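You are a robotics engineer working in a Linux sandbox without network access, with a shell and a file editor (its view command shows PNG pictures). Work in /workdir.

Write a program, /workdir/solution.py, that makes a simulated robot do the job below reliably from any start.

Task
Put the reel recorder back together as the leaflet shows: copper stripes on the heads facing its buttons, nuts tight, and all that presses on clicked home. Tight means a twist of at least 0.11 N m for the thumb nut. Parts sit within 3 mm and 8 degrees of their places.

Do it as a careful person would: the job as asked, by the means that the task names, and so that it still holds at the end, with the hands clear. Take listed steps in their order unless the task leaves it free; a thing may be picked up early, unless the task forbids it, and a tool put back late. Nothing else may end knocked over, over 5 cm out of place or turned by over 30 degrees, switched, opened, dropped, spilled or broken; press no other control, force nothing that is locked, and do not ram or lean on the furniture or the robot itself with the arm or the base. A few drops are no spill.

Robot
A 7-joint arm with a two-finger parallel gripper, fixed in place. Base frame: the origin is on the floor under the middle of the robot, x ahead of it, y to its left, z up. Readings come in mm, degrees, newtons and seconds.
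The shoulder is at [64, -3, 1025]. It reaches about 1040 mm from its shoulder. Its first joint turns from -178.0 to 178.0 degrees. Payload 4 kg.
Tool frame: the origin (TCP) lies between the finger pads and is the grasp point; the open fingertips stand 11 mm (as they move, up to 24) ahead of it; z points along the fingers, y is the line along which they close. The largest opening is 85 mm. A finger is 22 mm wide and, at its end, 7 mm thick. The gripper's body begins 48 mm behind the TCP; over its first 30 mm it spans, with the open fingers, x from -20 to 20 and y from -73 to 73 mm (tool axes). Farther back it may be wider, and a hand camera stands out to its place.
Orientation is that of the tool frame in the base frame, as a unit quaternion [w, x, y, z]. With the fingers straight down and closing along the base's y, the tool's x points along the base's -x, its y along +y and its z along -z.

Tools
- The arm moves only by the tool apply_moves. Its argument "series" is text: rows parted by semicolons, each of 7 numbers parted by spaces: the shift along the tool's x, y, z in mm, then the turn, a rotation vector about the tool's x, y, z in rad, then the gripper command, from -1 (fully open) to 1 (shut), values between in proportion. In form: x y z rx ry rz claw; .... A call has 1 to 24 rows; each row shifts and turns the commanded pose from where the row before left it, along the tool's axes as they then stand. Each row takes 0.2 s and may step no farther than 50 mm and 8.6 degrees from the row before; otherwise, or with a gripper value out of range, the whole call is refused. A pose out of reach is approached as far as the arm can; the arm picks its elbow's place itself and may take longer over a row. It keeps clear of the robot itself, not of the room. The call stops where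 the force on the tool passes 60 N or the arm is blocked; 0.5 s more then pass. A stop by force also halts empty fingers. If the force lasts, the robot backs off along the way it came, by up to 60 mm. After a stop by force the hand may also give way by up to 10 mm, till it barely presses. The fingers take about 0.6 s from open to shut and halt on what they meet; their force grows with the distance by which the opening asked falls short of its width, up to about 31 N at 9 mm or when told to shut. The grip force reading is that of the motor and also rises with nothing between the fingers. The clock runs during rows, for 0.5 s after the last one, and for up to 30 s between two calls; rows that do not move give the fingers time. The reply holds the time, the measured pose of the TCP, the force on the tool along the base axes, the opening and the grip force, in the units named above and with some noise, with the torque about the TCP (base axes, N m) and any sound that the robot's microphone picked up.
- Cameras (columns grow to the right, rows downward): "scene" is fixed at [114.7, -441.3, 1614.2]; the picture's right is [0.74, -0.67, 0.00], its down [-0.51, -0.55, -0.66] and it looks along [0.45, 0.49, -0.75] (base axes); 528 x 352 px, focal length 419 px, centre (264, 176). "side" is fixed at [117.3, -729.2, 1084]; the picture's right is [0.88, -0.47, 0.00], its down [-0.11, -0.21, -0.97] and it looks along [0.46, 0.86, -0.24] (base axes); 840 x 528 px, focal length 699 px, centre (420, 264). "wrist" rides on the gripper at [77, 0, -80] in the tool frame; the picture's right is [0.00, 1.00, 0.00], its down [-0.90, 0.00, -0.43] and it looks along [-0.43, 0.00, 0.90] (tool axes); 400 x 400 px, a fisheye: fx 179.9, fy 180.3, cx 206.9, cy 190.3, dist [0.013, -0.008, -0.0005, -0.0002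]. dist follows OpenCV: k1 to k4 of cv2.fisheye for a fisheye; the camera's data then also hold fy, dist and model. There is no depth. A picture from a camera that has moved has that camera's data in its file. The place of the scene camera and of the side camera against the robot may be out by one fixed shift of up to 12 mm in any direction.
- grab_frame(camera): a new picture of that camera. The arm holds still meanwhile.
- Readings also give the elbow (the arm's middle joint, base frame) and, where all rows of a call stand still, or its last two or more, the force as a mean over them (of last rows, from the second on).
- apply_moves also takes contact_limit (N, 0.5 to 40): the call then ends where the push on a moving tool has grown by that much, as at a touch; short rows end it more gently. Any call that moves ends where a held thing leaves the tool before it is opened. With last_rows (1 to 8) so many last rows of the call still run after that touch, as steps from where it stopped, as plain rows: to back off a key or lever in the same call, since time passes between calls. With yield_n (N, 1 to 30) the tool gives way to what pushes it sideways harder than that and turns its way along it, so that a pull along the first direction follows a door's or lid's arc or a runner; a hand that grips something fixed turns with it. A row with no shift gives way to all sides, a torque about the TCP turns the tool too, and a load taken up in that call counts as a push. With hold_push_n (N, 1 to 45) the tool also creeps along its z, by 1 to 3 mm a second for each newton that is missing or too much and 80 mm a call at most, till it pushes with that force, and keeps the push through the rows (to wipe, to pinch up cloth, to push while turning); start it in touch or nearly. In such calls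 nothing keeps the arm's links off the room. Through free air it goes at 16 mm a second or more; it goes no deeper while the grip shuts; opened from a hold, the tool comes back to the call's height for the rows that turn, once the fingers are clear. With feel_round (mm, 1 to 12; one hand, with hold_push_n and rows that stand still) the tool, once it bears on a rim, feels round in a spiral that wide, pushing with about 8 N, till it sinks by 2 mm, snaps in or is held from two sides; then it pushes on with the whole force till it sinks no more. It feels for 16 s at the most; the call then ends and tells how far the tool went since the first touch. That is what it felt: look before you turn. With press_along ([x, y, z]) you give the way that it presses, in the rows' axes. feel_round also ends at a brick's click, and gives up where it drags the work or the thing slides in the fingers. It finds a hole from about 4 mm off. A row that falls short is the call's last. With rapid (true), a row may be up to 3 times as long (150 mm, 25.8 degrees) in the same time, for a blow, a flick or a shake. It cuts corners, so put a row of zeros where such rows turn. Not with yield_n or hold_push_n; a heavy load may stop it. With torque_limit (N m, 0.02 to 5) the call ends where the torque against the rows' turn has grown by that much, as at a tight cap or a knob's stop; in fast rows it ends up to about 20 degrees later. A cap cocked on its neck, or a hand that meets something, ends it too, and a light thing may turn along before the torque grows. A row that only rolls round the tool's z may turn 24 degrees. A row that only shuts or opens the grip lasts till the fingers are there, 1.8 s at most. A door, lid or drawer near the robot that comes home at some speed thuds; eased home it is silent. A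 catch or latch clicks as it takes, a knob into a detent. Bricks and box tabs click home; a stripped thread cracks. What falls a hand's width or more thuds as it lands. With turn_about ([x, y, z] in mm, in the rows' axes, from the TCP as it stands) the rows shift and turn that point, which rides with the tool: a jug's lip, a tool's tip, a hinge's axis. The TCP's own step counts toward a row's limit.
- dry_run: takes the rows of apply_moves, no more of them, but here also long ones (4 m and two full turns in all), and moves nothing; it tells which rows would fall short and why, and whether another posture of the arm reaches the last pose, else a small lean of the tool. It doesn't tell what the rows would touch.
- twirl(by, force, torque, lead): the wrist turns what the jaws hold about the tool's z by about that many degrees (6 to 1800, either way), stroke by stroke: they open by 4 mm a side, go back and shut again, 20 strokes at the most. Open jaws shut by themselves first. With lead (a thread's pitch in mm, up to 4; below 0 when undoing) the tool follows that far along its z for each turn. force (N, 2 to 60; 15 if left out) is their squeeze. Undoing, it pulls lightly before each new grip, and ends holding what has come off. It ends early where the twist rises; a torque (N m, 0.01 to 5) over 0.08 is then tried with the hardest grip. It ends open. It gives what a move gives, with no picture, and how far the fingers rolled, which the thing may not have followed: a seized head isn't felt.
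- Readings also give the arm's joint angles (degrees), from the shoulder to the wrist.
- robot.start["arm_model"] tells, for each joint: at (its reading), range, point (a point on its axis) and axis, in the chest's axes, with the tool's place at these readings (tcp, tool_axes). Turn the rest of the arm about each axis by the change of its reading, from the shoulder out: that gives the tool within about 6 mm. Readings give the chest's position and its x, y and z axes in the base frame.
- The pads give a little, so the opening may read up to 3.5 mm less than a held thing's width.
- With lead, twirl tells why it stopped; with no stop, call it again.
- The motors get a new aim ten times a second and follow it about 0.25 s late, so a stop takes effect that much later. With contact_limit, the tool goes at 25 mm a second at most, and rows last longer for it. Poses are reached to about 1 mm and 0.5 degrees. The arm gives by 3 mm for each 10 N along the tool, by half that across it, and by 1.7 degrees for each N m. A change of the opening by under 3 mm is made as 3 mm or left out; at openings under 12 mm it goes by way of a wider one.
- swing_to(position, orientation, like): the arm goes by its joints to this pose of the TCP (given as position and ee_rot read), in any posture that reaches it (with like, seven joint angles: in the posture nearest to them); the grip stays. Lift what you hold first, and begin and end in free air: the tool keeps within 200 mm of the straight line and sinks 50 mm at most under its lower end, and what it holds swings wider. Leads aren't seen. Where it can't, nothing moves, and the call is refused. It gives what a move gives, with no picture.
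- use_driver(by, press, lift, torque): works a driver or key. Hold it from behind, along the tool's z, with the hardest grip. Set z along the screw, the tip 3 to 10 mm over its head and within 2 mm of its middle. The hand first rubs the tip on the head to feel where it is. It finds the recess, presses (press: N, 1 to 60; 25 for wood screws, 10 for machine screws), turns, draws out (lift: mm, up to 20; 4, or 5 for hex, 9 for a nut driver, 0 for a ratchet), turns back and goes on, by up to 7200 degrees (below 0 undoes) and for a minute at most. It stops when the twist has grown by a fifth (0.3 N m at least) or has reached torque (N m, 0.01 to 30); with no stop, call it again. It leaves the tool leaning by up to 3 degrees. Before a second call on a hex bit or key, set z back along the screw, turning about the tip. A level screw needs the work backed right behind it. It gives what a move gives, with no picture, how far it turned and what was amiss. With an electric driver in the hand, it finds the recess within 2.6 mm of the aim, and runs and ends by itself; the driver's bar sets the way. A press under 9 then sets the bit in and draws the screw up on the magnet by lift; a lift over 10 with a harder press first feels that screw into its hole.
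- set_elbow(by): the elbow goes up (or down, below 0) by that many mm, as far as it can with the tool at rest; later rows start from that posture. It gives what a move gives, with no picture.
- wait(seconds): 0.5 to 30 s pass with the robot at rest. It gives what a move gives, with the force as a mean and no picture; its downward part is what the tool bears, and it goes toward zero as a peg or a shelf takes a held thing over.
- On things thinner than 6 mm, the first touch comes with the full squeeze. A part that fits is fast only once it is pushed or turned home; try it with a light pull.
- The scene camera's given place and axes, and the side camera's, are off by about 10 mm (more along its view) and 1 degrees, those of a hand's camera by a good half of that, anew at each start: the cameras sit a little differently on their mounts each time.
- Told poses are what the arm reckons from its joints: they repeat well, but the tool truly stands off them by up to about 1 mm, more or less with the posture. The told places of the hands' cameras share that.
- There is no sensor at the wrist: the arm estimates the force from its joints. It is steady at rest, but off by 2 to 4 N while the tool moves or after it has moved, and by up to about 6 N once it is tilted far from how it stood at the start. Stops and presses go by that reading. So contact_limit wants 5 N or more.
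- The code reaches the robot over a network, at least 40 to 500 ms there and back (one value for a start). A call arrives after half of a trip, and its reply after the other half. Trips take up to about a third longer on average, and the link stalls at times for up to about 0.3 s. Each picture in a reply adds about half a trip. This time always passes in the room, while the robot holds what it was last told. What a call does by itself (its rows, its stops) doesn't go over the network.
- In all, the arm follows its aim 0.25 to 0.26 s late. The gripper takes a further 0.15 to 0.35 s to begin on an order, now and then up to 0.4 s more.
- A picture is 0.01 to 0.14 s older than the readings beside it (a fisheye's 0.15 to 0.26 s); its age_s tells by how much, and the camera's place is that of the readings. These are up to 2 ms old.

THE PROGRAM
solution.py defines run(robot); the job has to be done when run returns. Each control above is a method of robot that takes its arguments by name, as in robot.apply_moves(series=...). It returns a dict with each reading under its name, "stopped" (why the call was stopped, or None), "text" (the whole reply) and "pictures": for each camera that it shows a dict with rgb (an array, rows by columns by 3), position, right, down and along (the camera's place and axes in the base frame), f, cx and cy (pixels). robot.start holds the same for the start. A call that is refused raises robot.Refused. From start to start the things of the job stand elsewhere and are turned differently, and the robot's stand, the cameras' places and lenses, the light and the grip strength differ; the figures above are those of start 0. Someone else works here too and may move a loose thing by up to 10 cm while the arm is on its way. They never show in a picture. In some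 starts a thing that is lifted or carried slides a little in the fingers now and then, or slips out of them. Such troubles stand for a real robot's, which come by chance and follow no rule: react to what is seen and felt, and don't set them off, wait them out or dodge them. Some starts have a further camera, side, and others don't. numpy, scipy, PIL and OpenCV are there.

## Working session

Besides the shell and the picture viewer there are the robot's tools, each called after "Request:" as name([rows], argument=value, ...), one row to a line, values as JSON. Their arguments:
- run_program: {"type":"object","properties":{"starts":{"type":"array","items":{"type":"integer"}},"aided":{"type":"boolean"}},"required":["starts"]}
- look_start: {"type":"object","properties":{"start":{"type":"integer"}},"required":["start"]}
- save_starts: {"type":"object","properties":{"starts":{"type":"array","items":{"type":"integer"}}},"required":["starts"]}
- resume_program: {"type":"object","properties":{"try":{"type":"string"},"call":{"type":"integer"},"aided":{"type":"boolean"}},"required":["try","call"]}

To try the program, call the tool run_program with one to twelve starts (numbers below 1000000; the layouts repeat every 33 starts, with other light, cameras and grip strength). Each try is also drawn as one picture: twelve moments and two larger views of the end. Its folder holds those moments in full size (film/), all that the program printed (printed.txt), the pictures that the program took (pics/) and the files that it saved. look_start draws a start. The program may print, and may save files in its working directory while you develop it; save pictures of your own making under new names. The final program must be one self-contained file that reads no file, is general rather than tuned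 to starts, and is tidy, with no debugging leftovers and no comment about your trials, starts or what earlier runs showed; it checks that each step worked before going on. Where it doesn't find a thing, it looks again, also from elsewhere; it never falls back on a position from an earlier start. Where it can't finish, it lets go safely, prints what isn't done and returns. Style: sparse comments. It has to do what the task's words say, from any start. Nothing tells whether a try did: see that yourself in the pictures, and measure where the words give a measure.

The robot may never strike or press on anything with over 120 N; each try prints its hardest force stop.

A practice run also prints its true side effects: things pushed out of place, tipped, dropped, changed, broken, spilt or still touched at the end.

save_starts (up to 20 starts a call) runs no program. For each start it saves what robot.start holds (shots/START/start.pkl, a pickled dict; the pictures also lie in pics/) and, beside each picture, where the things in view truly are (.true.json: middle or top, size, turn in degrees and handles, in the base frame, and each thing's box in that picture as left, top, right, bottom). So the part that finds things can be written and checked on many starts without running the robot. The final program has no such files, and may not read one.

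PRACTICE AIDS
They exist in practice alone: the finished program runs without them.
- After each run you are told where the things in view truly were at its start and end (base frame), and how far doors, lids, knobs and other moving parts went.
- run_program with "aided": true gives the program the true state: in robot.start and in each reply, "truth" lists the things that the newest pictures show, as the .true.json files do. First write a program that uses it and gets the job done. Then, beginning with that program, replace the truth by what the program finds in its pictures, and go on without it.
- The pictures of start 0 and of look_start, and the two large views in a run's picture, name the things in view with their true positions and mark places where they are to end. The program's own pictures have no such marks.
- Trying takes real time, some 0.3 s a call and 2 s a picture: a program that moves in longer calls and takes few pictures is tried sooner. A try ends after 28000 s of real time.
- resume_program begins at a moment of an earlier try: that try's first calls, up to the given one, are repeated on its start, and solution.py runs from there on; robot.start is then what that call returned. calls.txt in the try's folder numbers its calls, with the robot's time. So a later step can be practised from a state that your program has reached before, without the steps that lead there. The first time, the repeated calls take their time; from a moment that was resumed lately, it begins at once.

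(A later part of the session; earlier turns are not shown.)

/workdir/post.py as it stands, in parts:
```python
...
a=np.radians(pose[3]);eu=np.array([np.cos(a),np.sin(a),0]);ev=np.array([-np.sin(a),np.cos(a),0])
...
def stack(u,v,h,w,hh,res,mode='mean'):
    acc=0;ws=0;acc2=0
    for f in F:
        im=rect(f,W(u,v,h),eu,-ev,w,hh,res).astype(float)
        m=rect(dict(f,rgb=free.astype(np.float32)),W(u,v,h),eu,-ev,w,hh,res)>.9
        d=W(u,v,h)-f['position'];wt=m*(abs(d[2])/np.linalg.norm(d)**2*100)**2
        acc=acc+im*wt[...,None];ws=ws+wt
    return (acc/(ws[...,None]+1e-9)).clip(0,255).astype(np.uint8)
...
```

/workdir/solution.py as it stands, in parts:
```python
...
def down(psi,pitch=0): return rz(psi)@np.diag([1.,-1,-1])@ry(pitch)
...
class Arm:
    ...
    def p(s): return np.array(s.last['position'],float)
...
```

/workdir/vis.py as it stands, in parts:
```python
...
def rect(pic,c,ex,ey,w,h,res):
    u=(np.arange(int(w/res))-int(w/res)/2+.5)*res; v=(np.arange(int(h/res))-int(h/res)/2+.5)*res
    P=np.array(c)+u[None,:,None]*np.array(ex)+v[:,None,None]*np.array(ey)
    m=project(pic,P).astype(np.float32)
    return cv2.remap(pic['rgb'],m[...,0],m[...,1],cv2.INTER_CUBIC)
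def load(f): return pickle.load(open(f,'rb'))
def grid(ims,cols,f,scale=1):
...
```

```bash
cd /workdir
df -h . | tail -1; for r in 004 006 008; do stat -c '%y %n' runs/${r}_start0/solution.py runs/${r}_start0/film.png | cut -c12-19,36-; done
cat > pp.py <<'E'
from post import *
f=fix(load('runs/003_start0/top0.pkl')['pic'],c)
im=rect(f,[570,150,749],[0,-1,0],[-1,0,0],1300,800,.8)
for u in range(-600,601,50):
    j=int(812.5+u/.8); im[::6,j]=(255,0,255); cv2.putText(im,str(u),(j-15,15),0,.4,(255,0,0))
for v in range(-350,351,50):
    j=int(500-v/.8); im[j,::6]=(255,0,255); cv2.putText(im,str(v),(2,j),0,.4,(255,0,0))
grid([im],1,'v/a.png')
E
python3 pp.py
```

```text
/dev/vda        252G  1.7G   80G   2% /
04:17:14 runs/004_start0/solution.py
00:00:00 runs/004_start0/film.png
04:26:23 runs/006_start0/solution.py
00:00:00 runs/006_start0/film.png
04:37:01 runs/008_start0/solution.py
00:00:00 runs/008_start0/film.png
```

View /workdir/v/a.png

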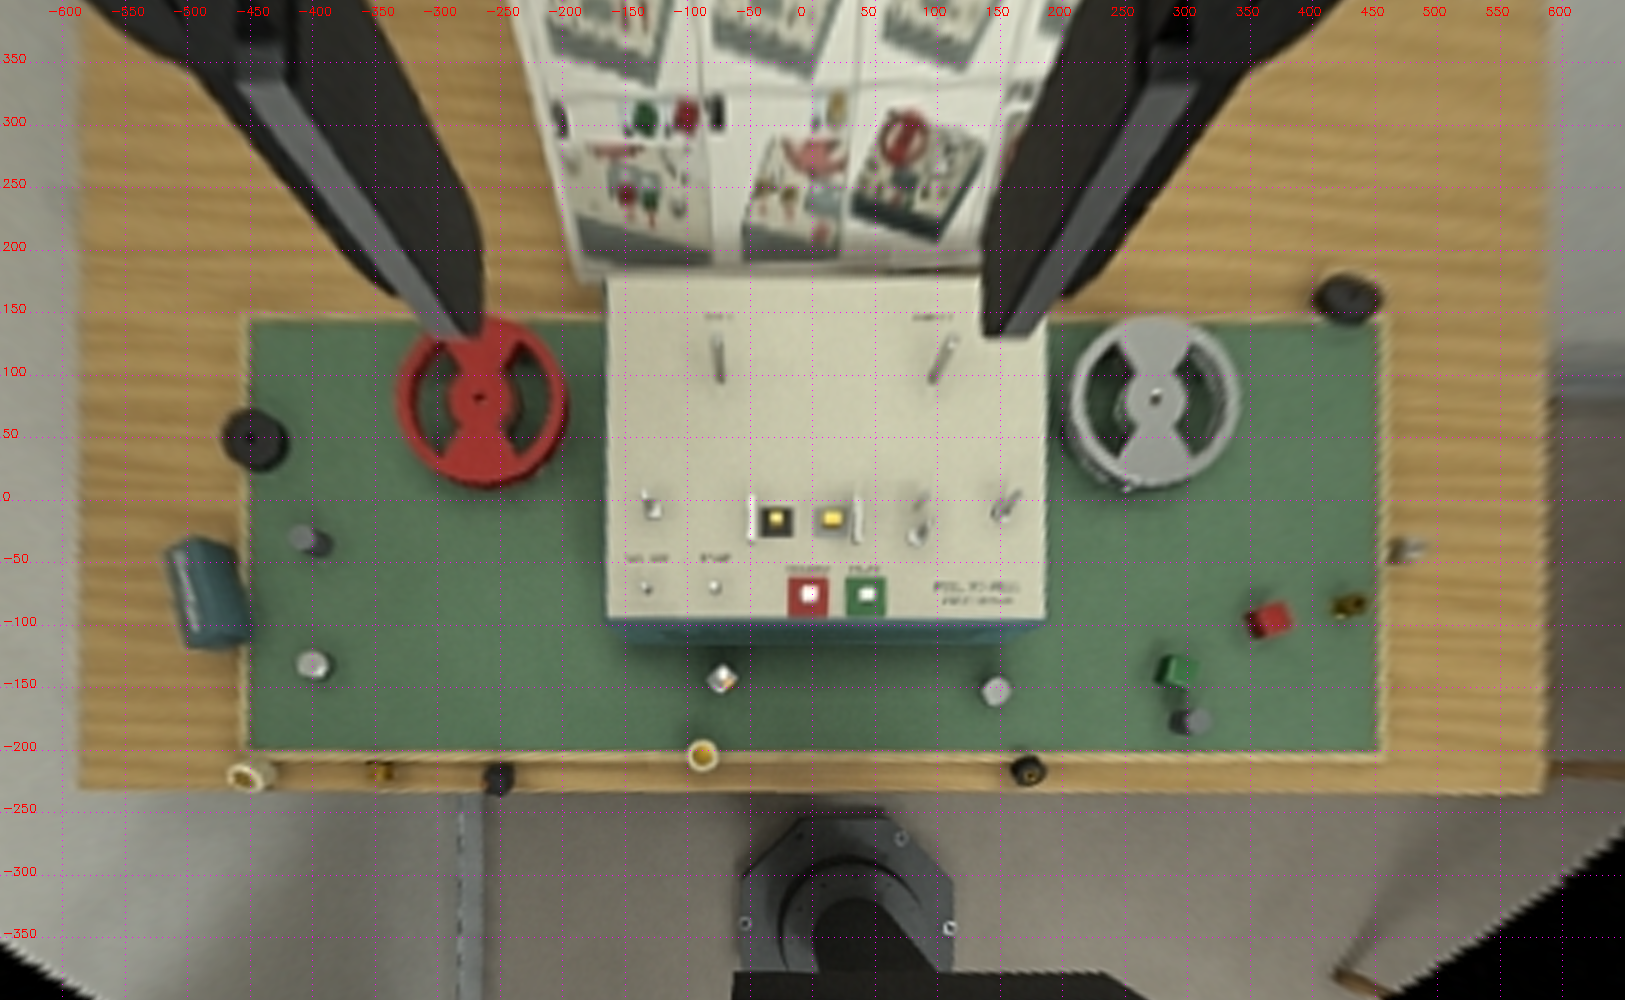

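```bash
cd /workdir; mkdir -p src
cat > src/a_head.py <<'E'
"""Reassembles the reel recorder in the leaflet's order, guided by the wrist camera and by touch."""
from dataclasses import dataclass, field
from functools import lru_cache
from itertools import product

import cv2
import numpy as np
from scipy import ndimage
from scipy.optimize import least_squares, linear_sum_assignment
from scipy.spatial.transform import Rotation

UP = np.array([0.0, 0.0, 1.0])


class Trouble(Exception):
    """A step failed in a way that another attempt may get round."""


# ---------------------------------------------------------------- geometry

def turn(axis, degrees):
    return Rotation.from_euler(axis, degrees, degrees=True).as_matrix()


def spin(vector):
    return Rotation.from_rotvec(vector).as_matrix()


def unit(v):
    v = np.asarray(v, float)
    return v / (np.linalg.norm(v, axis=-1, keepdims=True) + 1e-12)


def wrap(degrees):
    return (degrees + 180) % 360 - 180


def bearing(v):
    return np.degrees(np.arctan2(v[1], v[0]))


def angle(a, b):
    return np.degrees(np.arccos(np.clip(unit(a) @ unit(b), -1, 1)))


def level(degrees):
    return np.array([np.cos(np.radians(degrees)), np.sin(np.radians(degrees)), 0.0])


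def align(a, b):
    """The smallest rotation that takes direction a to direction b."""
    return spin(unit(np.cross(a, b)) * np.radians(angle(a, b)))


def hand(heading, pitch=0.0, roll=0.0):
    """Fingers down with the camera toward heading; pitch swings the fingers to the camera's side."""
    return turn('z', heading) @ np.diag([1.0, -1.0, -1.0]) @ turn('y', pitch) @ turn('x', roll)


@dataclass
class Pose:
    p: np.ndarray
    R: np.ndarray

    def __matmul__(self, other):
        if isinstance(other, Pose):
            return Pose(self.p + self.R @ other.p, self.R @ other.R)
        return np.asarray(other, float) @ self.R.T + self.p

    @property
    def inverse(self):
        return Pose(-self.R.T @ self.p, self.R.T)

    @property
    def yaw(self):
        return bearing(self.R[:, 0])

    @property
    def tilt(self):
        return angle(self.R[:, 2], UP)

    def shifted(self, by):
        return Pose(self.p + by, self.R)


def flat(x, y, z, yaw):
    return Pose(np.array([x, y, z], float), turn('z', yaw))


# ---------------------------------------------------------------- the gripper

def tip_ahead(opening):
    return np.sqrt(57.15 ** 2 - (opening / 2 - 5.2) ** 2) - 32.5


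def tube(sections, step):
    """Points on the outside of a body given by its sections (x0, x1, y0, y1, z)."""
    points = []
    for a, b in zip(np.array(sections[:-1], float), np.array(sections[1:], float)):
        for x0, x1, y0, y1, z in np.linspace(a, b, int(abs(b - a).max() / step) + 2):
            xs = np.linspace(x0, x1, int(abs(x1 - x0) / step) + 2)
            ys = np.linspace(y0, y1, int(abs(y1 - y0) / step) + 2)
            points += [(x, y, z) for x in xs for y in (y0, y1)] + [(x, y, z) for x in (x0, x1) for y in ys]
    return np.array(points)


@lru_cache(None)
def gripper_pieces(opening):
    """The gripper as convex point sets in the tool frame; the camera sees the first seven."""
    w, tip = opening / 2, tip_ahead(opening)
    knuckle, crank = w + 30, (54 + 0.42 * w, -66 - 0.5 * w)
    finger = [tube([(-11, 11, w, w + 7.5, tip), (-11, 11, w, w + 7.5, tip - 6)], 4),
              tube([(-11, 11, w, w + 13.5, tip - 6), (-11, 11, w, w + 13.5, tip - 36)], 4),
              tube([(-14, 14, w, w + 16, tip - 36), (-15, 15, w - 3, knuckle, tip - 43),
                    (-19, 19, 0, crank[0] + 2, crank[1])], 7)]
    return finger + [piece * [1, -1, 1] for piece in finger] + [
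        tube([(-20, 20, -25, 25, -48), (-20, 20, -45, 45, -80)], 10),
        tube([(-56, 96, -20, 20, -79), (-56, 96, -20, 20, -115)], 10),
        tube([(-38, 38, -45, 45, -98), (-46, 82, -46, 46, -140), (-46, 82, -46, 46, -200)], 16)]


@lru_cache(None)
def gripper_points(opening):
    return np.vstack(gripper_pieces(opening))

E
cat > src/b_view.py <<'E'

# ---------------------------------------------------------------- the camera

def sample(image, pixels, outside=0.0):
    """Bilinear values of an image at pixel positions (..., 2)."""
    q = np.asarray(pixels, np.float32)
    rows = q.reshape(-1, q.shape[-2], 2)
    values = [cv2.remap(image, rows[i:i + 30000], None, cv2.INTER_LINEAR, borderValue=(outside,) * 4)
              for i in range(0, len(rows), 30000)]
    return np.concatenate(values).reshape(q.shape[:-1] + image.shape[2:])


def told_pose(picture):
    axes = np.array([picture['right'], picture['down'], picture['along']], float).T
    return Pose(np.array(picture['position'], float), Rotation.from_matrix(axes).as_matrix())


class View:
    """A wrist picture. error corrects the told camera: shift (3), turn (3), focal length, centre (2), distortion."""

    def __init__(self, picture, mount, opening, error):
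        self.picture, self.opening = picture, opening
        self.rgb = np.asarray(picture['rgb'], np.float32)
        self.told = told_pose(picture)
        self.tool = self.told @ mount.inverse
        self.correct(error)
        self.mask_gripper(3 if error.any() else 14)

    def correct(self, error):
        picture = self.picture
        self.camera = self.told @ Pose(error[:3], spin(error[3:6] / 100))
        self.focal = np.array([picture['f'], picture.get('fy', picture['f'])]) * (1 + error[6] / 100)
        self.centre = np.array([picture['cx'], picture['cy']]) + error[7:9]
        self.dist = np.array(picture['dist'], float) + [error[9] / 100, 0, 0, 0]

    def project(self, points):
        q = (np.asarray(points, float) - self.camera.p) @ self.camera.R
        r = np.hypot(q[..., 0], q[..., 1]) + 1e-9
        theta = np.arctan2(r, q[..., 2])
        t, k = np.minimum(theta, 1.4) ** 2, self.dist
        bent = theta * (1 + t * (k[0] + t * (k[1] + t * (k[2] + t * k[3]))))
        return self.centre + self.focal * q[..., :2] * (bent / r)[..., None]

    def mask_gripper(self, margin):
        free = (ndimage.grey_closing(self.rgb.max(2), 5) > 8).astype(np.uint8)
        circle = np.zeros_like(free)
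        cv2.circle(circle, tuple(int(c) for c in self.centre), min(free.shape) // 2 - 2, 1, -1)
        free &= circle
        for piece in gripper_pieces(round(self.opening))[:7]:
            cv2.fillConvexPoly(free, cv2.convexHull(np.round(self.project(self.tool @ piece)).astype(np.int32)), 0)
        disc = cv2.getStructuringElement(cv2.MORPH_ELLIPSE, (2 * margin + 1,) * 2)
        self.free = cv2.erode(free, disc).astype(np.float32)

    def lookup(self, points):
        """Colours at points in space, and how far they are unhidden by the gripper."""
        pixels = self.project(points)
        return sample(self.rgb, pixels), sample(self.free, pixels)


def plan_grid(frame, half, step, height=0.0):
    """A grid of points on a plane; rows run along the frame's y, columns along its x."""
    x, y = np.meshgrid(*[np.arange(-h, h + step / 2, step) for h in half])
    return frame @ np.stack([x, y, np.full_like(x, height)], -1)


# ---------------------------------------------------------------- deck and board

# Deck frame: origin in the middle of the top plate, x to the right of one who faces the buttons.
DECK_HEIGHT, DECK_HALF, PLATE_HALF = 75.0, (150.0, 117.5), (145.0, 112.5)
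BOARD_HEIGHT, BOARD_HALF, MAT_HALF = 9.0, (460.0, 180.0), (452.0, 172.0)
RED_SQUARE, GREEN_SQUARE = (-25.5, 1.5, -112.5, -85.7), (12.5, 39.5, -112.5, -85.7)
BLACK_SEAT, GREY_SEAT = (-44, -22, -60.1, -40.1), (-8, 14, -60.1, -40.1)


def outline(box, step, inward, sides='lrfb'):
    """Rows (x, y, outward x, outward y, r, g, b) round a rectangle; inward weighs the colours that rise inside."""
    x0, x1, y0, y1 = box
    xs, ys = [np.linspace(a + 3, b - 3, int((b - a) / step)) for a, b in ((x0, x1), (y0, y1))]
    rows = {'l': [(x0, y, -1, 0) for y in ys], 'r': [(x1, y, 1, 0) for y in ys],
            'f': [(x, y0, 0, -1) for x in xs], 'b': [(x, y1, 0, 1) for x in xs]}
    return np.array([row + inward for side in sides for row in rows[side]], float)


def centred(half):
    return -half[0], half[0], -half[1], half[1]


DECK_EDGES = np.vstack([outline(centred(PLATE_HALF), 6, (0.5, 0.3, 0.2)),
                        outline(RED_SQUARE, 3, (0, -0.6, -0.4), 'lrb'), outline(GREEN_SQUARE, 3, (-0.6, 0, -0.4), 'lrb'),
                        outline(BLACK_SEAT, 3, (-0.3, -0.4, -0.3), 'rfb'), outline(GREY_SEAT, 3, (-0.5, -0.5, 0), 'lfb')])
BOARD_EDGES = outline(centred(MAT_HALF), 10, (-0.9, 0.1, 0.2))


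def find_edges(view, frame, edges, span):
    """Where the edges show, within span pixels of their expected places: points, pixels, normals."""
    local = np.c_[edges[:, :2], np.zeros(len(edges))]
    outward = np.c_[edges[:, 2:4], np.zeros(len(edges))]
    start = view.project(frame @ local)
    along = unit(view.project(frame @ (local + np.cross(outward, UP))) - start)
    normal = along[:, ::-1] * [1, -1]
    normal *= np.sign(((view.project(frame @ (local + outward)) - start) * normal).sum(1))[:, None]
    steps = np.arange(-span - 1, span + 1.01, 0.25)
    pixels = start[:, None] + steps[None, :, None] * normal[:, None]
    profile = (sample(view.rgb, pixels) * edges[:, None, 4:]).sum(2)
    fall = -ndimage.gaussian_filter1d(profile, 3, axis=1, order=1, mode='nearest')
    best = fall.argmax(1).clip(1, len(steps) - 2)
    a, b, c = [fall[np.arange(len(edges)), best + i] for i in (-1, 0, 1)]
    offset = steps[best] + 0.125 * (a - c) / np.minimum(a - 2 * b + c, -1e-6)
    good = (abs(offset) < span) & (b > 1.5) & (sample(view.free, pixels).min(1) > 0.5)
    return local[good], (start + offset[:, None] * normal)[good], normal[good]


def fit_outline(views, frame, edges, spans, error=None, free_height=False, near=None):
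    """Fits a flat frame to its edges, and the camera's error too where one is given.

    Returns the frame, the error and the number of edge points that agree."""
    x = np.r_[frame.p, frame.yaw, np.zeros(10) if error is None else error]
    free = np.array([True, True, free_height, True] + [error is not None] * 10)
    slack = np.array([1e3, 1e3, 1e3, 1e3, 6, 6, 6, 1.5, 1.5, 1.5, 1, 2, 2, 1])[free]
    prior = np.r_[x[:4], np.zeros(10)][free]

    def apply(values):
        x[free] = values
        if error is not None:
            for view in views:
                view.correct(x[4:])
        return flat(*x[:4])

    def misfit(values, found):
        now = apply(values)
        return [((view.project(now @ local) - pixels) * normal).sum(1)
                for view, (local, pixels, normal) in zip(views, found)]

    for span in spans:
        found = [find_edges(view, flat(*x[:4]), edges, span) for view in views]
        local = np.vstack([f[0] for f in found])
        weight = 1 if near is None else 1 / np.hypot(1, np.linalg.norm(local[:, :2] - near, axis=1) / 100)
        values = least_squares(lambda v: np.r_[np.concatenate(misfit(v, found)) * weight, (v - prior) / slack],
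                               x[free], loss='cauchy', f_scale=max(0.25, span / 8)).x
        agree = int((abs(np.concatenate(misfit(values, found))) < 0.7).sum())
    return flat(*x[:4]), x[4:].copy(), agree


def overhead(views, frame, half, step):
    """The views merged into one picture of a plane."""
    grid = plan_grid(frame, half, step)
    total, weight = 0.0, 1e-6
    for view in views:
        rgb, free = view.lookup(grid)
        total, weight = total + rgb * free[..., None], weight + free[..., None]
    return (total / weight).astype(np.float32)


def match_pattern(image, paint, half, step, yaws):
    """The best place of a painted pattern in an overhead picture: score, x, y (from its middle), yaw."""
    best = (-np.inf, 0, 0, 0)
    for yaw in yaws:
        grid = plan_grid(flat(0, 0, 0, -yaw), (half, half), step)
        pattern = paint(grid[..., 0], grid[..., 1]).astype(np.float32)
        _, score, _, (column, row) = cv2.minMaxLoc(cv2.matchTemplate(image, pattern, cv2.TM_CCORR))
        offset = (np.array(pattern.shape[:2]) - image.shape[:2]) / 2 + (row, column)
        best = max(best, (score, offset[1] * step, offset[0] * step, yaw))
    return best


def inside(x, y, box, margin=0.0):
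    return (x > box[0] - margin) & (x < box[1] + margin) & (y > box[2] - margin) & (y < box[3] + margin)


def paint_board(x, y):
    green = inside(x, y, centred(MAT_HALF))
    return np.where(green, 1.0, -3.0 * inside(x, y, centred(MAT_HALF), 25))


def paint_deck(x, y):
    plate = inside(x, y, centred(PLATE_HALF))
    red, green = inside(x, y, RED_SQUARE), inside(x, y, GREEN_SQUARE)
    cream = np.where(plate & ~red & ~green, 1.0, -3.0 * inside(x, y, centred(PLATE_HALF), 12))
    return np.dstack([cream, 12.0 * (red * 1.0 - green)])

E
cat > src/e_arm.py <<'E'

# ---------------------------------------------------------------- the arm

class Arm:
    def __init__(self, robot):
        self.robot = robot
        self.note(robot.start)
        self.asked = self.opening
        model = robot.start['arm_model']
        points, chest = np.array(model['point']), np.array(robot.start['chest position'])
        axes = np.array(robot.start['chest axes'])
        self.shoulder = chest + np.r_[points[0, :2], points[1, 2]] @ axes
        self.upper, self.fore = np.linalg.norm(points[3] - points[1]), np.linalg.norm(points[5] - points[3])
        self.wrist = np.linalg.norm(points[5] - model['tcp'])
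        self.mount = self.pose.inverse @ told_pose(robot.start['pictures']['wrist'])
        self.camera_error = np.zeros(10)

    def note(self, reply):
        w, x, y, z = reply['ee_rot']
        self.pose = Pose(np.array(reply['position'], float), Rotation.from_quat([x, y, z, w]).as_matrix())
        self.opening, self.joints = reply['gripper_width'], reply['joint angles']
        self.force = np.array(reply.get('mean force', reply['ft_force']), float)
        self.heard, self.stopped = str(reply.get('heard', '')), reply['stopped']
        return reply

    def azimuth(self, pose):
        return bearing(pose.p - pose.R[:, 2] * self.wrist - self.shoulder)

    def excess(self, pose, margin=0.0):
        """The level shift that would bring a pose within the wrist's reach."""
        to_wrist = pose.p - pose.R[:, 2] * self.wrist - self.shoulder
        radius = np.hypot(*to_wrist[:2])
        nearest, farthest = [np.sqrt(max(d * d - to_wrist[2] ** 2, 150.0 ** 2))
                             for d in (262 + margin, self.upper + self.fore - 12 - margin)]
        return unit(to_wrist * [1, 1, 0]) * (np.clip(radius, nearest, farthest) - radius)

    def reaches(self, pose, margin=0.0):
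        if self.excess(pose, margin).any():
            return False
        to_wrist = pose.p - pose.R[:, 2] * self.wrist - self.shoulder
        span, out = np.linalg.norm(to_wrist), unit(to_wrist)
        droop = np.arccos((span ** 2 + self.fore ** 2 - self.upper ** 2) / (2 * span * self.fore))
        forearm = out * np.cos(droop) - unit(UP - out * out[2]) * np.sin(droop)
        return angle(forearm, pose.R[:, 2]) < 110 and abs(self.roll(pose)) < 168

    def roll(self, pose):
        """Roughly the last joint's angle at a pose."""
        return wrap(bearing(align(pose.R[:, 2], -UP) @ pose.R[:, 0]) - self.azimuth(pose))

    def between(self, a, b, step=45.0, wound=None):
        """Poses from a to b, turning the wrist the way that its stop allows."""
        lean_a, lean_b = [Rotation.from_matrix(align(-UP, pose.R[:, 2])).as_rotvec() for pose in (a, b)]
        from_yaw, to_yaw = bearing(spin(-lean_a) @ a.R[:, 0]), bearing(spin(-lean_b) @ b.R[:, 0])
        twist = wrap(to_yaw - from_yaw)
        if abs(twist) > 12:
            end = (self.roll(a) if wound is None else wound) + twist - wrap(self.azimuth(b) - self.azimuth(a))
            twist -= 360 * np.round(end / 360)
        turned = np.degrees(np.linalg.norm(lean_b - lean_a)) + abs(twist)
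        count = int(np.ceil(max(np.linalg.norm(b.p - a.p) / step, turned / 8, 1)))
        return [Pose(a.p + (b.p - a.p) * t, spin(lean_a + (lean_b - lean_a) * t) @ hand(from_yaw + twist * t))
                for t in np.linspace(0, 1, count + 1)[1:]]

    def send(self, rows, **options):
        claw = float(np.clip(1 - self.asked / 42.5, -1, 1))
        heard = ''
        for i in range(0, len(rows), 24):
            series = '; '.join(' '.join('%.5f' % v for v in (*row, claw)) for row in rows[i:i + 24])
            reply = self.note(self.robot.apply_moves(series=series, **options))
            heard += self.heard
            if self.stopped:
                break
        self.heard = heard
        return reply

    def follow(self, poses, **options):
        rows, last = [], self.pose
        for pose in poses:
            step = last.inverse @ pose
            vector = Rotation.from_matrix(step.R).as_rotvec()
            if np.linalg.norm(step.p) > 49.5 or np.linalg.norm(vector) > 0.149:
                pieces = self.between(last, pose)
            else:
                pieces = [pose]
            for piece in pieces:
                step = last.inverse @ piece
                rows.append(np.r_[step.p, Rotation.from_matrix(step.R).as_rotvec()])
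                last = piece
        return self.send(rows + [np.zeros(6)], **options)

    def go(self, pose, step=45.0, **options):
        return self.follow(self.between(self.pose, pose, step), **options)

    def grip(self, opening):
        self.asked = opening
        self.send([np.zeros(6)])

    def look(self):
        picture = self.robot.grab_frame(camera='wrist')['pictures']['wrist']
        view = View(picture, self.mount, self.opening, self.camera_error)
        self.pose = view.tool
        return view

    def unwind(self, pose):
        """Takes the plain elbow-up posture."""
        x, y, z, w = Rotation.from_matrix(pose.R).as_quat()
        try:
            self.note(self.robot.swing_to(position=pose.p.tolist(), orientation=[w, x, y, z],
                                          like=[self.azimuth(pose), 10, 0, 90, 0, 70, self.roll(pose)]))
        except self.robot.Refused:
            self.go(pose)

E
mkdir -p src_dev; cat > src_dev/log.py <<'E'

import pickle as _pk, time as _tm
class Logged:
    def __init__(s,r):
        s.r=r; s.start=r.start; s.Refused=r.Refused; s.log=[('start',{}, {k:v for k,v in r.start.items() if k!='pictures'})]; s.t0=_tm.time(); s.n=0; s.tr=0
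        s.f=open('calls_full.txt','w')
    def __getattr__(s,name):
        def call(**k):
            t=_tm.time()
            r=getattr(s.r,name)(**k); s.n+=1; s.tr+=_tm.time()-t
            s.log.append((name,k,{a:b for a,b in r.items() if a not in('pictures',)}))
            if 'position' in r:
                print(s.n,name,{a:(b if a!='series' else b.count(';')+1) for a,b in k.items()},'t',r['t'],'p',r['position'],'F',r['ft_force'],'w',r['gripper_width'],'j',[int(j) for j in r['joint angles']],r.get('heard',''),(r['stopped'] or '')[:110],
                  {a:b for a,b in r.items() if a not in ['stopped','text','t','position','ee_rot','ft_force','torque','gripper_width','grasp_force','joint angles','elbow',"joints allow a turn about the tool's z of",'chest position','chest axes','truth','pictures','mean force','stops so far','heard'] and 'stopped' not in a} or '',file=s.f,flush=True)
            else: print(s.n,name,k if name=='grab_frame' else r['text'][:200],file=s.f,flush=True)
            return r
        return call
    def save(s,**extra):
        _pk.dump(dict(log=s.log,**extra),open('log.pkl','wb')); print('real %.0f s, in calls %.0f s'%(_tm.time()-s.t0,s.tr))
E
cat > src_dev/collect1.py <<'E'

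def run(robot):
    robot=Logged(robot); arm=Arm(robot)
    arm.go(Pose(np.r_[arm.pose.p[:2],1130],arm.pose.R))
    arm.unwind(Pose(np.array([400.,0,1130]),hand(0,20)))
    for h,x,y in [(0,400,0),(70,400,150),(-70,400,-150)]:
        arm.go(Pose(np.array([x,y,1130.]),hand(h,20))); arm.look()
    T={t['name']:t for t in robot.log[-1][2]['truth']+robot.log[-3][2]['truth']+robot.log[-5][2]['truth']}
    d=T['reel recorder deck']; deck=flat(*d['centre'][:2],824,d['yaw'])
    a,b=[np.array(T[n+' tape reel']['centre']) for n in ('full','empty')]
    board=flat(*((a+b)/2)[:2],749,bearing(b-a)); board=board.shifted(board.R@[0,-95,0])
    out=bearing(deck.p-arm.shoulder)
    for h,pitch,roll in [(0,25,0),(0,-20,0),(0,0,22),(80,20,0),(160,-15,0),(-80,-15,0),(-80,20,0),(0,0,-22)]:
        R=hand(out+h,pitch,roll); pose=Pose(deck.p-level(out)*25-R[:,2]*100,R)
        pose=pose.shifted(arm.excess(pose,15)); arm.go(pose); arm.look()
    for u,v in [(u,-170) for u in (-420,-250,-85,85,250,420)]+[(u,70) for u in (420,250,-250,-420)]:
        c=board@[u,v,225]; out=bearing(c-arm.shoulder)
        cands=[Pose(c-hand(out+h,pitch)@arm.mount.p,hand(out+h,pitch)) for h,pitch in [(0,20),(0,35),(0,5),(90,10),(-90,10),(160,20)]]
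        pose=min(cands,key=lambda q:np.linalg.norm(arm.excess(q,10)))
        pose=pose.shifted(arm.excess(pose,10))
        arm.follow([q.shifted(arm.excess(q,5)) for q in arm.between(arm.pose,pose)]); arm.look()
        e=np.linalg.norm(arm.pose.p-pose.p)
        if e>3: print('short',u,v,e)
    robot.save()
E
cat > build.sh <<'E'
#!/bin/bash
cd /workdir; cat src/*.py > sol.py
if [ -n "$1" ]; then cat sol.py src_dev/log.py src_dev/$1.py > solution.py; else cp sol.py solution.py; fi
python3 -c "import solution"
E
chmod +x build.sh; ./build.sh collect1
```

```text
(no output)
```

Request:
run_program(starts=[5,14,24], aided=true)

```text
start 5: the program ran to its end; ended at 86 s after 45 calls; force stops 0; side effects: none; picture: runs/009_start5/film.png
truly, at the start (base frame, mm): reel recorder deck middle [420.0, 0.0, 804.0], turned -90.0 degrees; reel table middle [486.0, 303.0, 754.0], turned 98.0 degrees; full tape reel middle [485.0, 255.0, 767.0], turned -90.0 degrees; guide roller middle [197.0, 187.0, 746.0], turned -27.0 degrees; reel table middle [492.0, -457.0, 754.0], turned -58.0 degrees; empty tape reel middle [485.0, -255.0, 767.0], turned -90.0 degrees; guide roller middle [199.0, -141.0, 746.0], turned 161.0 degrees; pinch roller middle [383.0, -301.0, 755.0], turned -1.0 degrees; reel keeper middle [196.0, 365.0, 750.0], turned -138.0 degrees; control knob middle [331.0, 371.0, 757.0], turned -117.0 degrees; reel keeper middle [239.0, -168.0, 759.0], turned -36.0 degrees; control knob middle [200.0, 130.0, 753.0], turned 53.0 degrees; thumb nut middle [418.0, 475.0, 746.0], turned 131.0 degrees; thumb nut middle [220.0, -236.0, 755.0], turned 43.0 degrees; thumb nut middle [306.0, -410.0, 755.0], turned 147.0 degrees; erase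 head middle [291.0, 430.0, 759.0], turned -34.0 degrees
truly, at the end (base frame, mm): reel recorder deck middle [420.0, 0.0, 804.0], turned -90.0 degrees; reel table middle [486.0, 303.0, 754.0], turned 98.0 degrees; full tape reel middle [485.0, 255.0, 767.0], turned -90.0 degrees; guide roller middle [197.0, 187.0, 746.0], turned -27.0 degrees; reel table middle [492.0, -457.0, 754.0], turned -58.0 degrees; empty tape reel middle [485.0, -255.0, 767.0], turned -90.0 degrees; guide roller middle [199.0, -141.0, 746.0], turned 161.0 degrees; pinch roller middle [383.0, -301.0, 755.0], turned -1.0 degrees; reel keeper middle [196.0, 365.0, 750.0], turned -138.0 degrees; control knob middle [331.0, 371.0, 757.0], turned -117.0 degrees; reel keeper middle [239.0, -168.0, 759.0], turned -36.0 degrees; control knob middle [200.0, 130.0, 753.0], turned 53.0 degrees; thumb nut middle [418.0, 475.0, 746.0], turned 131.0 degrees; thumb nut middle [220.0, -236.0, 755.0], turned 43.0 degrees; thumb nut middle [306.0, -410.0, 755.0], turned 147.0 degrees; erase head middle [291.0, 430.0, 759.0], turned -34.0 degrees
real 50 s, in calls 49 s

start 14: the program ran to its end; ended at 78 s after 45 calls; force stops 0; side effects: none; picture: runs/009_start14/film.png
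truly, at the start (base frame, mm): reel recorder deck middle [573.0, 177.0, 804.0], turned -90.0 degrees; reel table middle [718.0, 605.0, 754.0], turned -22.0 degrees; full tape reel middle [640.0, 432.0, 767.0], turned -90.0 degrees; guide roller middle [350.0, 390.0, 746.0], turned 54.0 degrees; reel table middle [690.0, -186.0, 754.0], turned -77.0 degrees; empty tape reel middle [636.0, -78.0, 767.0], turned -90.0 degrees; guide roller middle [421.0, -112.0, 755.0], turned 118.0 degrees; pinch roller middle [437.0, -267.0, 755.0], turned 159.0 degrees; reel keeper middle [380.0, 578.0, 759.0], turned 133.0 degrees; control knob middle [375.0, 531.0, 757.0], turned -174.0 degrees; reel keeper middle [436.0, -169.0, 759.0], turned 24.0 degrees; control knob middle [410.0, 624.0, 757.0], turned 155.0 degrees; thumb nut middle [350.0, 324.0, 746.0], turned 37.0 degrees; thumb nut middle [377.0, -7.0, 755.0], turned 109.0 degrees; thumb nut middle [401.0, 100.0, 755.0], turned 63.0 degrees; erase head middle [549.0, 470.0, 759.0], turned 52.0 degrees
truly, at the end (base frame, mm): reel recorder deck middle [573.0, 177.0, 804.0], turned -90.0 degrees; reel table middle [718.0, 605.0, 754.0], turned -22.0 degrees; full tape reel middle [640.0, 432.0, 767.0], turned -90.0 degrees; guide roller middle [350.0, 390.0, 746.0], turned 54.0 degrees; reel table middle [690.0, -186.0, 754.0], turned -77.0 degrees; empty tape reel middle [636.0, -78.0, 767.0], turned -90.0 degrees; guide roller middle [421.0, -112.0, 755.0], turned 118.0 degrees; pinch roller middle [437.0, -267.0, 755.0], turned 159.0 degrees; reel keeper middle [380.0, 578.0, 759.0], turned 133.0 degrees; control knob middle [375.0, 531.0, 757.0], turned -174.0 degrees; reel keeper middle [436.0, -169.0, 759.0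], turned 24.0 degrees; control knob middle [410.0, 624.0, 757.0], turned 155.0 degrees; thumb nut middle [350.0, 324.0, 746.0], turned 37.0 degrees; thumb nut middle [377.0, -7.0, 755.0], turned 109.0 degrees; thumb nut middle [401.0, 100.0, 755.0], turned 63.0 degrees; erase head middle [549.0, 470.0, 759.0], turned 52.0 degrees
real 44 s, in calls 44 s

start 24: the program ran to its end; ended at 85 s after 45 calls; force stops 0; side effects: none; picture: runs/009_start24/film.png
truly, at the start (base frame, mm): reel recorder deck middle [400.0, -269.0, 804.0], turned -136.0 degrees; reel table middle [790.0, 8.0, 751.0], turned 43.0 degrees; full tape reel middle [628.0, -137.0, 767.0], turned -136.0 degrees; guide roller middle [475.0, 59.0, 755.0], turned 93.0 degrees; reel table middle [148.0, -685.0, 751.0], turned -15.0 degrees; empty tape reel middle [263.0, -494.0, 767.0], turned -136.0 degrees; guide roller middle [25.0, -532.0, 755.0], turned 155.0 degrees; pinch roller middle [228.0, -172.0, 755.0], turned -120.0 degrees; reel keeper middle [477.0, -74.0, 759.0], turned -100.0 degrees; control knob middle [369.0, -24.0, 757.0], turned -6.0 degrees; reel keeper middle [198.0, -344.0, 759.0], turned -48.0 degrees; control knob middle [506.0, 92.0, 757.0], turned 110.0 degrees; thumb nut middle [630.0, 187.0, 746.0], turned 34.0 degrees; thumb nut middle [179.0, -263.0, 755.0], turned -88.0 degrees; thumb nut middle [-3.0, -511.0, 755.0], turned 42.0 degrees; erase head middle [470.0, -20.0, 759.0], turned 45.0 degrees
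truly, at the end (base frame, mm): reel recorder deck middle [400.0, -269.0, 804.0], turned -136.0 degrees; reel table middle [790.0, 8.0, 751.0], turned 43.0 degrees; full tape reel middle [628.0, -137.0, 767.0], turned -136.0 degrees; guide roller middle [475.0, 59.0, 755.0], turned 93.0 degrees; reel table middle [148.0, -685.0, 751.0], turned -15.0 degrees; empty tape reel middle [263.0, -494.0, 767.0], turned -136.0 degrees; guide roller middle [25.0, -532.0, 755.0], turned 155.0 degrees; pinch roller middle [228.0, -172.0, 755.0], turned -120.0 degrees; reel keeper middle [477.0, -74.0, 759.0], turned -100.0 degrees; control knob middle [369.0, -24.0, 757.0], turned -6.0 degrees; reel keeper middle [198.0, -344.0, 759.0], turned -48.0 degrees; control knob middle [506.0, 92.0, 757.0], turned 110.0 degrees; thumb nut middle [630.0, 187.0, 746.0], turned 34.0 degrees; thumb nut middle [179.0, -263.0, 755.0], turned -88.0 degrees; thumb nut middle [-3.0, -511.0, 755.0], turned 42.0 degrees; erase head middle [470.0, -20.0, 759.0], turned 45.0 degrees
real 48 s, in calls 47 s
```

```bash
cd /workdir; cut -c1-170 runs/*_start5/calls_full.txt | grep -v grab; head -5 runs/*_start14/calls_full.txt
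```

```text
1 apply_moves {'series': 2} t 1.2 p [410.4, -208.2, 1129.9] F [-0.9, -0.3, 0.2] w 85.2 j [-11, 13, 26, 77, -5, 91, -143]   
2 swing_to {'position': [400.0, 0.0, 1130.0], 'orientation': [np.float64(0.0), np.float64(0.9848077530122081), np.float64(0.0), np.float64(0.17364817766693033)], 'like': 
3 apply_moves {'series': 2} t 10.7 p [400.5, -0.6, 1129.9] F [-1.7, 0.2, 0.0] w 85.2 j [-3, -11, -2, 104, 0, 66, 1]   
5 apply_moves {'series': 13} t 14.4 p [399.7, 149.7, 1130.2] F [-1.5, -1.8, 0.5] w 85.2 j [7, 0, -1, 94, -17, 76, 63]   
7 apply_moves {'series': 24} t 20.3 p [399.0, -151.0, 1130.2] F [0.4, 2.2, 0.4] w 85.2 j [-4, -1, 5, 95, 18, 75, -63]   
9 apply_moves {'series': 14} t 24.2 p [407.6, -0.8, 915.4] F [-1.3, -0.6, -0.5] w 85.2 j [1, 3, 1, 138, -1, 12, 1]   
11 apply_moves {'series': 7} t 26.8 p [429.4, -0.3, 917.5] F [-0.1, 1.0, 1.6] w 85.2 j [1, 31, 2, 93, -1, 75, 1]   
13 apply_moves {'series': 5} t 28.9 p [395.1, -37.3, 916.9] F [-0.7, 0.2, 0.5] w 85.2 j [-30, 19, -7, 114, -21, 56, 36]   
15 apply_moves {'series': 12} t 32.5 p [389.7, -34.3, 917.6] F [-1.9, -0.3, 0.2] w 85.2 j [-43, 18, -24, 117, -16, 50, 111]   
17 apply_moves {'series': 15} t 36.6 p [370.4, 9.0, 921.1] F [-0.8, -0.6, -0.6] w 85.2 j [-27, 4, -37, 132, 19, 32, 134]   
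19 apply_moves {'series': 24} t 42.6 p [390.9, -15.2, 921.1] F [-1.1, 0.0, 0.5] w 85.2 j [-20, 12, -10, 119, -9, 47, 6]   
20 apply_moves {'series': 11} t 45.5 p [399.6, -25.5, 920.3] F [-1.2, 0.3, 0.6] w 85.2 j [-13, 18, 3, 112, -17, 57, -52]   
22 apply_moves {'series': 6} t 48.0 p [388.5, 33.5, 918.2] F [-0.1, 0.4, 0.2] w 85.2 j [39, 16, 19, 119, 18, 50, -113]   
24 apply_moves {'series': 12} t 51.5 p [395.4, 37.4, 916.8] F [-0.1, 0.8, -0.3] w 85.2 j [26, 19, 3, 114, 22, 57, -37]   
26 apply_moves {'series': 15} t 55.7 p [206.2, 378.4, 869.7] F [-1.8, -0.8, 0.6] w 85.2 j [55, 19, -16, 128, 24, 14, -23]   
28 apply_moves {'series': 14} t 59.6 p [272.7, 218.0, 882.2] F [-1.5, 2.4, 0.2] w 85.2 j [-11, 32, -66, 122, 26, 47, 77]   
30 apply_moves {'series': 8} t 62.4 p [264.1, 92.5, 872.1] F [0.5, 1.9, 0.9] w 85.2 j [-30, 46, -77, 122, 35, 68, 119]   
32 apply_moves {'series': 11} t 65.7 p [249.9, -117.5, 872.0] F [0.0, 1.2, -1.2] w 85.2 j [-86, 44, -74, 123, 33, 65, 122]   
34 apply_moves {'series': 17} t 70.2 p [169.1, -284.2, 881.4] F [-2.2, 0.7, -0.2] w 85.2 j [-121, 27, -56, 122, 18, 44, 86]   
36 apply_moves {'series': 17} t 74.7 p [203.7, -379.4, 872.9] F [-0.6, 0.9, 0.6] w 85.2 j [-75, 17, -7, 129, 11, 13, -10]   
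38 apply_moves {'series': 7} t 77.2 p [428.5, -389.9, 871.5] F [-0.6, 0.8, -0.8] w 85.2 j [-55, 31, -12, 105, 16, 25, -14]   
40 apply_moves {'series': 5} t 79.3 p [421.6, -228.0, 871.9] F [-1.5, 0.1, 0.1] w 85.2 j [-41, 20, -11, 125, 19, 15, -19]   
42 apply_moves {'series': 12} t 82.9 p [424.1, 226.2, 872.4] F [-2.6, -0.5, -0.7] w 85.2 j [11, 22, -25, 124, 33, 17, -31]   
44 apply_moves {'series': 5} t 85.0 p [430.6, 387.1, 871.4] F [-0.9, -0.6, 0.7] w 85.2 j [26, 34, -29, 104, 36, 29, -32]   
1 apply_moves {'series': 3} t 1.3 p [472.6, 25.4, 1129.8] F [1.2, -1.0, -1.5] w 85.3 j [134, -39, 82, 77, 40, 104, 138]   
2 swing_to {'position': [400.0, 0.0, 1130.0], 'orientation': [np.float64(0.0), np.float64(0.9848077530122081), np.float64(0.0), np.float64(0.17364817766693033)], 'like': [np.float64(0.030343094139260264), 10, 0, 90, 0, 70, np.float64(-0.030343094139254845)]} t 9.1 p [399.7, -0.4, 1130.1] F [0.7, 1.0, -0.8] w 85.3 j [-4, -10, -3, 103, -1, 67, 1]   
3 apply_moves {'series': 2} t 10.2 p [400.5, -0.2, 1130.4] F [0.3, 0.7, -0.7] w 85.3 j [-4, -10, -3, 103, -1, 67, 1]   
4 grab_frame {'camera': 'wrist'}
5 apply_moves {'series': 13} t 13.9 p [400.2, 149.7, 1129.7] F [0.9, 0.5, -1.9] w 85.3 j [6, -1, -2, 95, -17, 75, 63]   
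```

```bash
cd /workdir
cat > dev.py <<'E'
from sol import *
import pickle,json,glob,os,sys,time
from PIL import Image
from vis import grid
np.set_printoptions(precision=2,suppress=True,linewidth=170)
def getpic(d,n,cam='wrist'):
    p=json.load(open(f'{d}/pics/{n:03d}_{cam}.json')); p['rgb']=np.array(Image.open(f'{d}/pics/{n:03d}_{cam}.png').convert('RGB')); return p
class Run:
    def __init__(s,d):
        s.d=d; s.data=pickle.load(open(d+'/log.pkl','rb')); s.log=s.data['log']; st=dict(s.log[0][2],pictures={'wrist':getpic(d,0)})
        class R: start=st
        s.arm=Arm(R); s.shots=[]; w=85
        for n,(name,k,r) in enumerate(s.log):
            w=r.get('gripper_width',w)
            if name=='grab_frame' and k['camera']=='wrist': s.shots.append((n,w))
        s.error=s.data.get('error',np.zeros(10))
    def view(s,i,error=None):
        n,w=s.shots[i]; v=View(getpic(s.d,n),s.arm.mount,w,s.error if error is None else error); v.n=n; return v
    def at(s,n,error=None):
        return s.view([a for a,b in s.shots].index(n),error)
    def truth(s,upto=None):
        T={}
        for name,k,r in s.log[:upto]:
            for t in r.get('truth') or []:
                key=[q for q in T if q[0]==t['name'] and np.linalg.norm(np.array(q[1])-t['centre'])<5]
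                T[key[0] if key else (t['name'],tuple(t['centre']))]=t
        return list(T.values())
def u8(a): return np.clip(a,0,255).astype(np.uint8)
E
cat >> src/b_view.py <<'E'

def spot_board(views, middle):
    """A first guess of the board's frame in wide views; its y axis points away from the robot."""
    frame = Pose(middle, np.eye(3))
    red, green, blue = np.moveaxis(overhead(views, frame, (950, 1100), 6) + 8, -1, 0)
    greenness = np.clip((green / np.maximum(red, blue) - 1.08) * 10, -0.5, 1).astype(np.float32)
    _, x, y, yaw = match_pattern(greenness, paint_board, 522, 6, np.arange(-180, 0, 2.0))
    return flat(middle[0] + x, middle[1] + y, middle[2], yaw)


def spot_deck(views, board):
    """A first guess of the deck's frame, and how well the pattern matched."""
    frame = board.shifted(UP * DECK_HEIGHT)
    image = overhead(views, frame, (600, 330), 3)
    red, green, blue = np.moveaxis(image + 8, -1, 0)
    bright = image.min(2) / np.percentile(image.min(2), 95)
    features = np.dstack([np.clip(bright * 4 - 2.2, -1, 1), np.clip(np.log(red / green) * 2, -1, 1)])
    score, x, y, yaw = match_pattern(features.astype(np.float32), paint_deck, 201, 3, np.arange(0, 360, 3.0))
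    return frame @ flat(x, y, 0, yaw), score / (4 * PLATE_HALF[0] * PLATE_HALF[1] / 9)

E
./build.sh; cat > t1.py <<'E'
from dev import *
ims=[]
for d in sys.argv[1:]:
    r=Run(d); t0=time.time(); V=[r.view(i) for i in range(21)]
    board=spot_board(V[:3],np.array([450,0,749.])); deck,sc=spot_deck(V[:3],board)
    print(d,board.p,board.yaw,deck.p,deck.yaw,sc,time.time()-t0)
    deck,_,n=fit_outline(V[:3],deck,DECK_EDGES,[6,4,2],free_height=True); print(deck.p,deck.yaw,n)
    deck,err,n=fit_outline(V[3:11],deck,DECK_EDGES,[12,8,5,3,2,2],np.zeros(10),True); print(deck.p,deck.yaw,n,err,time.time()-t0)
    V=[r.view(i,err) for i in range(21)]
    board,_,n=fit_outline(V[:3],board,BOARD_EDGES,[6,3],free_height=True); print(board.p,board.yaw,n)
    board,_,n=fit_outline(V[11:],board,BOARD_EDGES,[4,2,2],free_height=True); print(board.p,board.yaw,n)
    print([t for t in r.truth() if 'deck' in t['name']][0]['centre'])
    for v in V[3:11]:
        q,_,n=fit_outline([v],deck,DECK_EDGES,[3,2]); print((q.p-deck.p)[:2],round(q.yaw-deck.yaw,2),n,end=' | ')
    print()
    pickle.dump((err,deck,board),open(d+'/cal.pkl','wb'))
grid([u8(v.rgb*(.6+.4*v.free[...,None])+60*(1-v.free[...,None])*[1,0,0]) for v in V[11:]],5,'v/a.png')
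E
python3 t1.py runs/009_start14 runs/009_start24 runs/009_start5
```

```text
Traceback (most recent call last):
  File "/workdir/t1.py", line 4, in <module>
    r=Run(d); t0=time.time(); V=[r.view(i) for i in range(21)]
                                 ~~~~~~^^^
  File "/workdir/dev.py", line 18, in view
    n,w=s.shots[i]; v=View(getpic(s.d,n),s.arm.mount,w,s.error if error is None else error); v.n=n; return v
                           ~~~~~~^^^^^^^
  File "/workdir/dev.py", line 7, in getpic
    p=json.load(open(f'{d}/pics/{n:03d}_{cam}.json')); p['rgb']=np.array(Image.open(f'{d}/pics/{n:03d}_{cam}.png').convert('RGB')); return p
                ~~~~^^^^^^^^^^^^^^^^^^^^^^^^^^^^^^^^
FileNotFoundError: [Errno 2] No such file or directory: 'runs/009_start14/pics/004_wrist.json'
```

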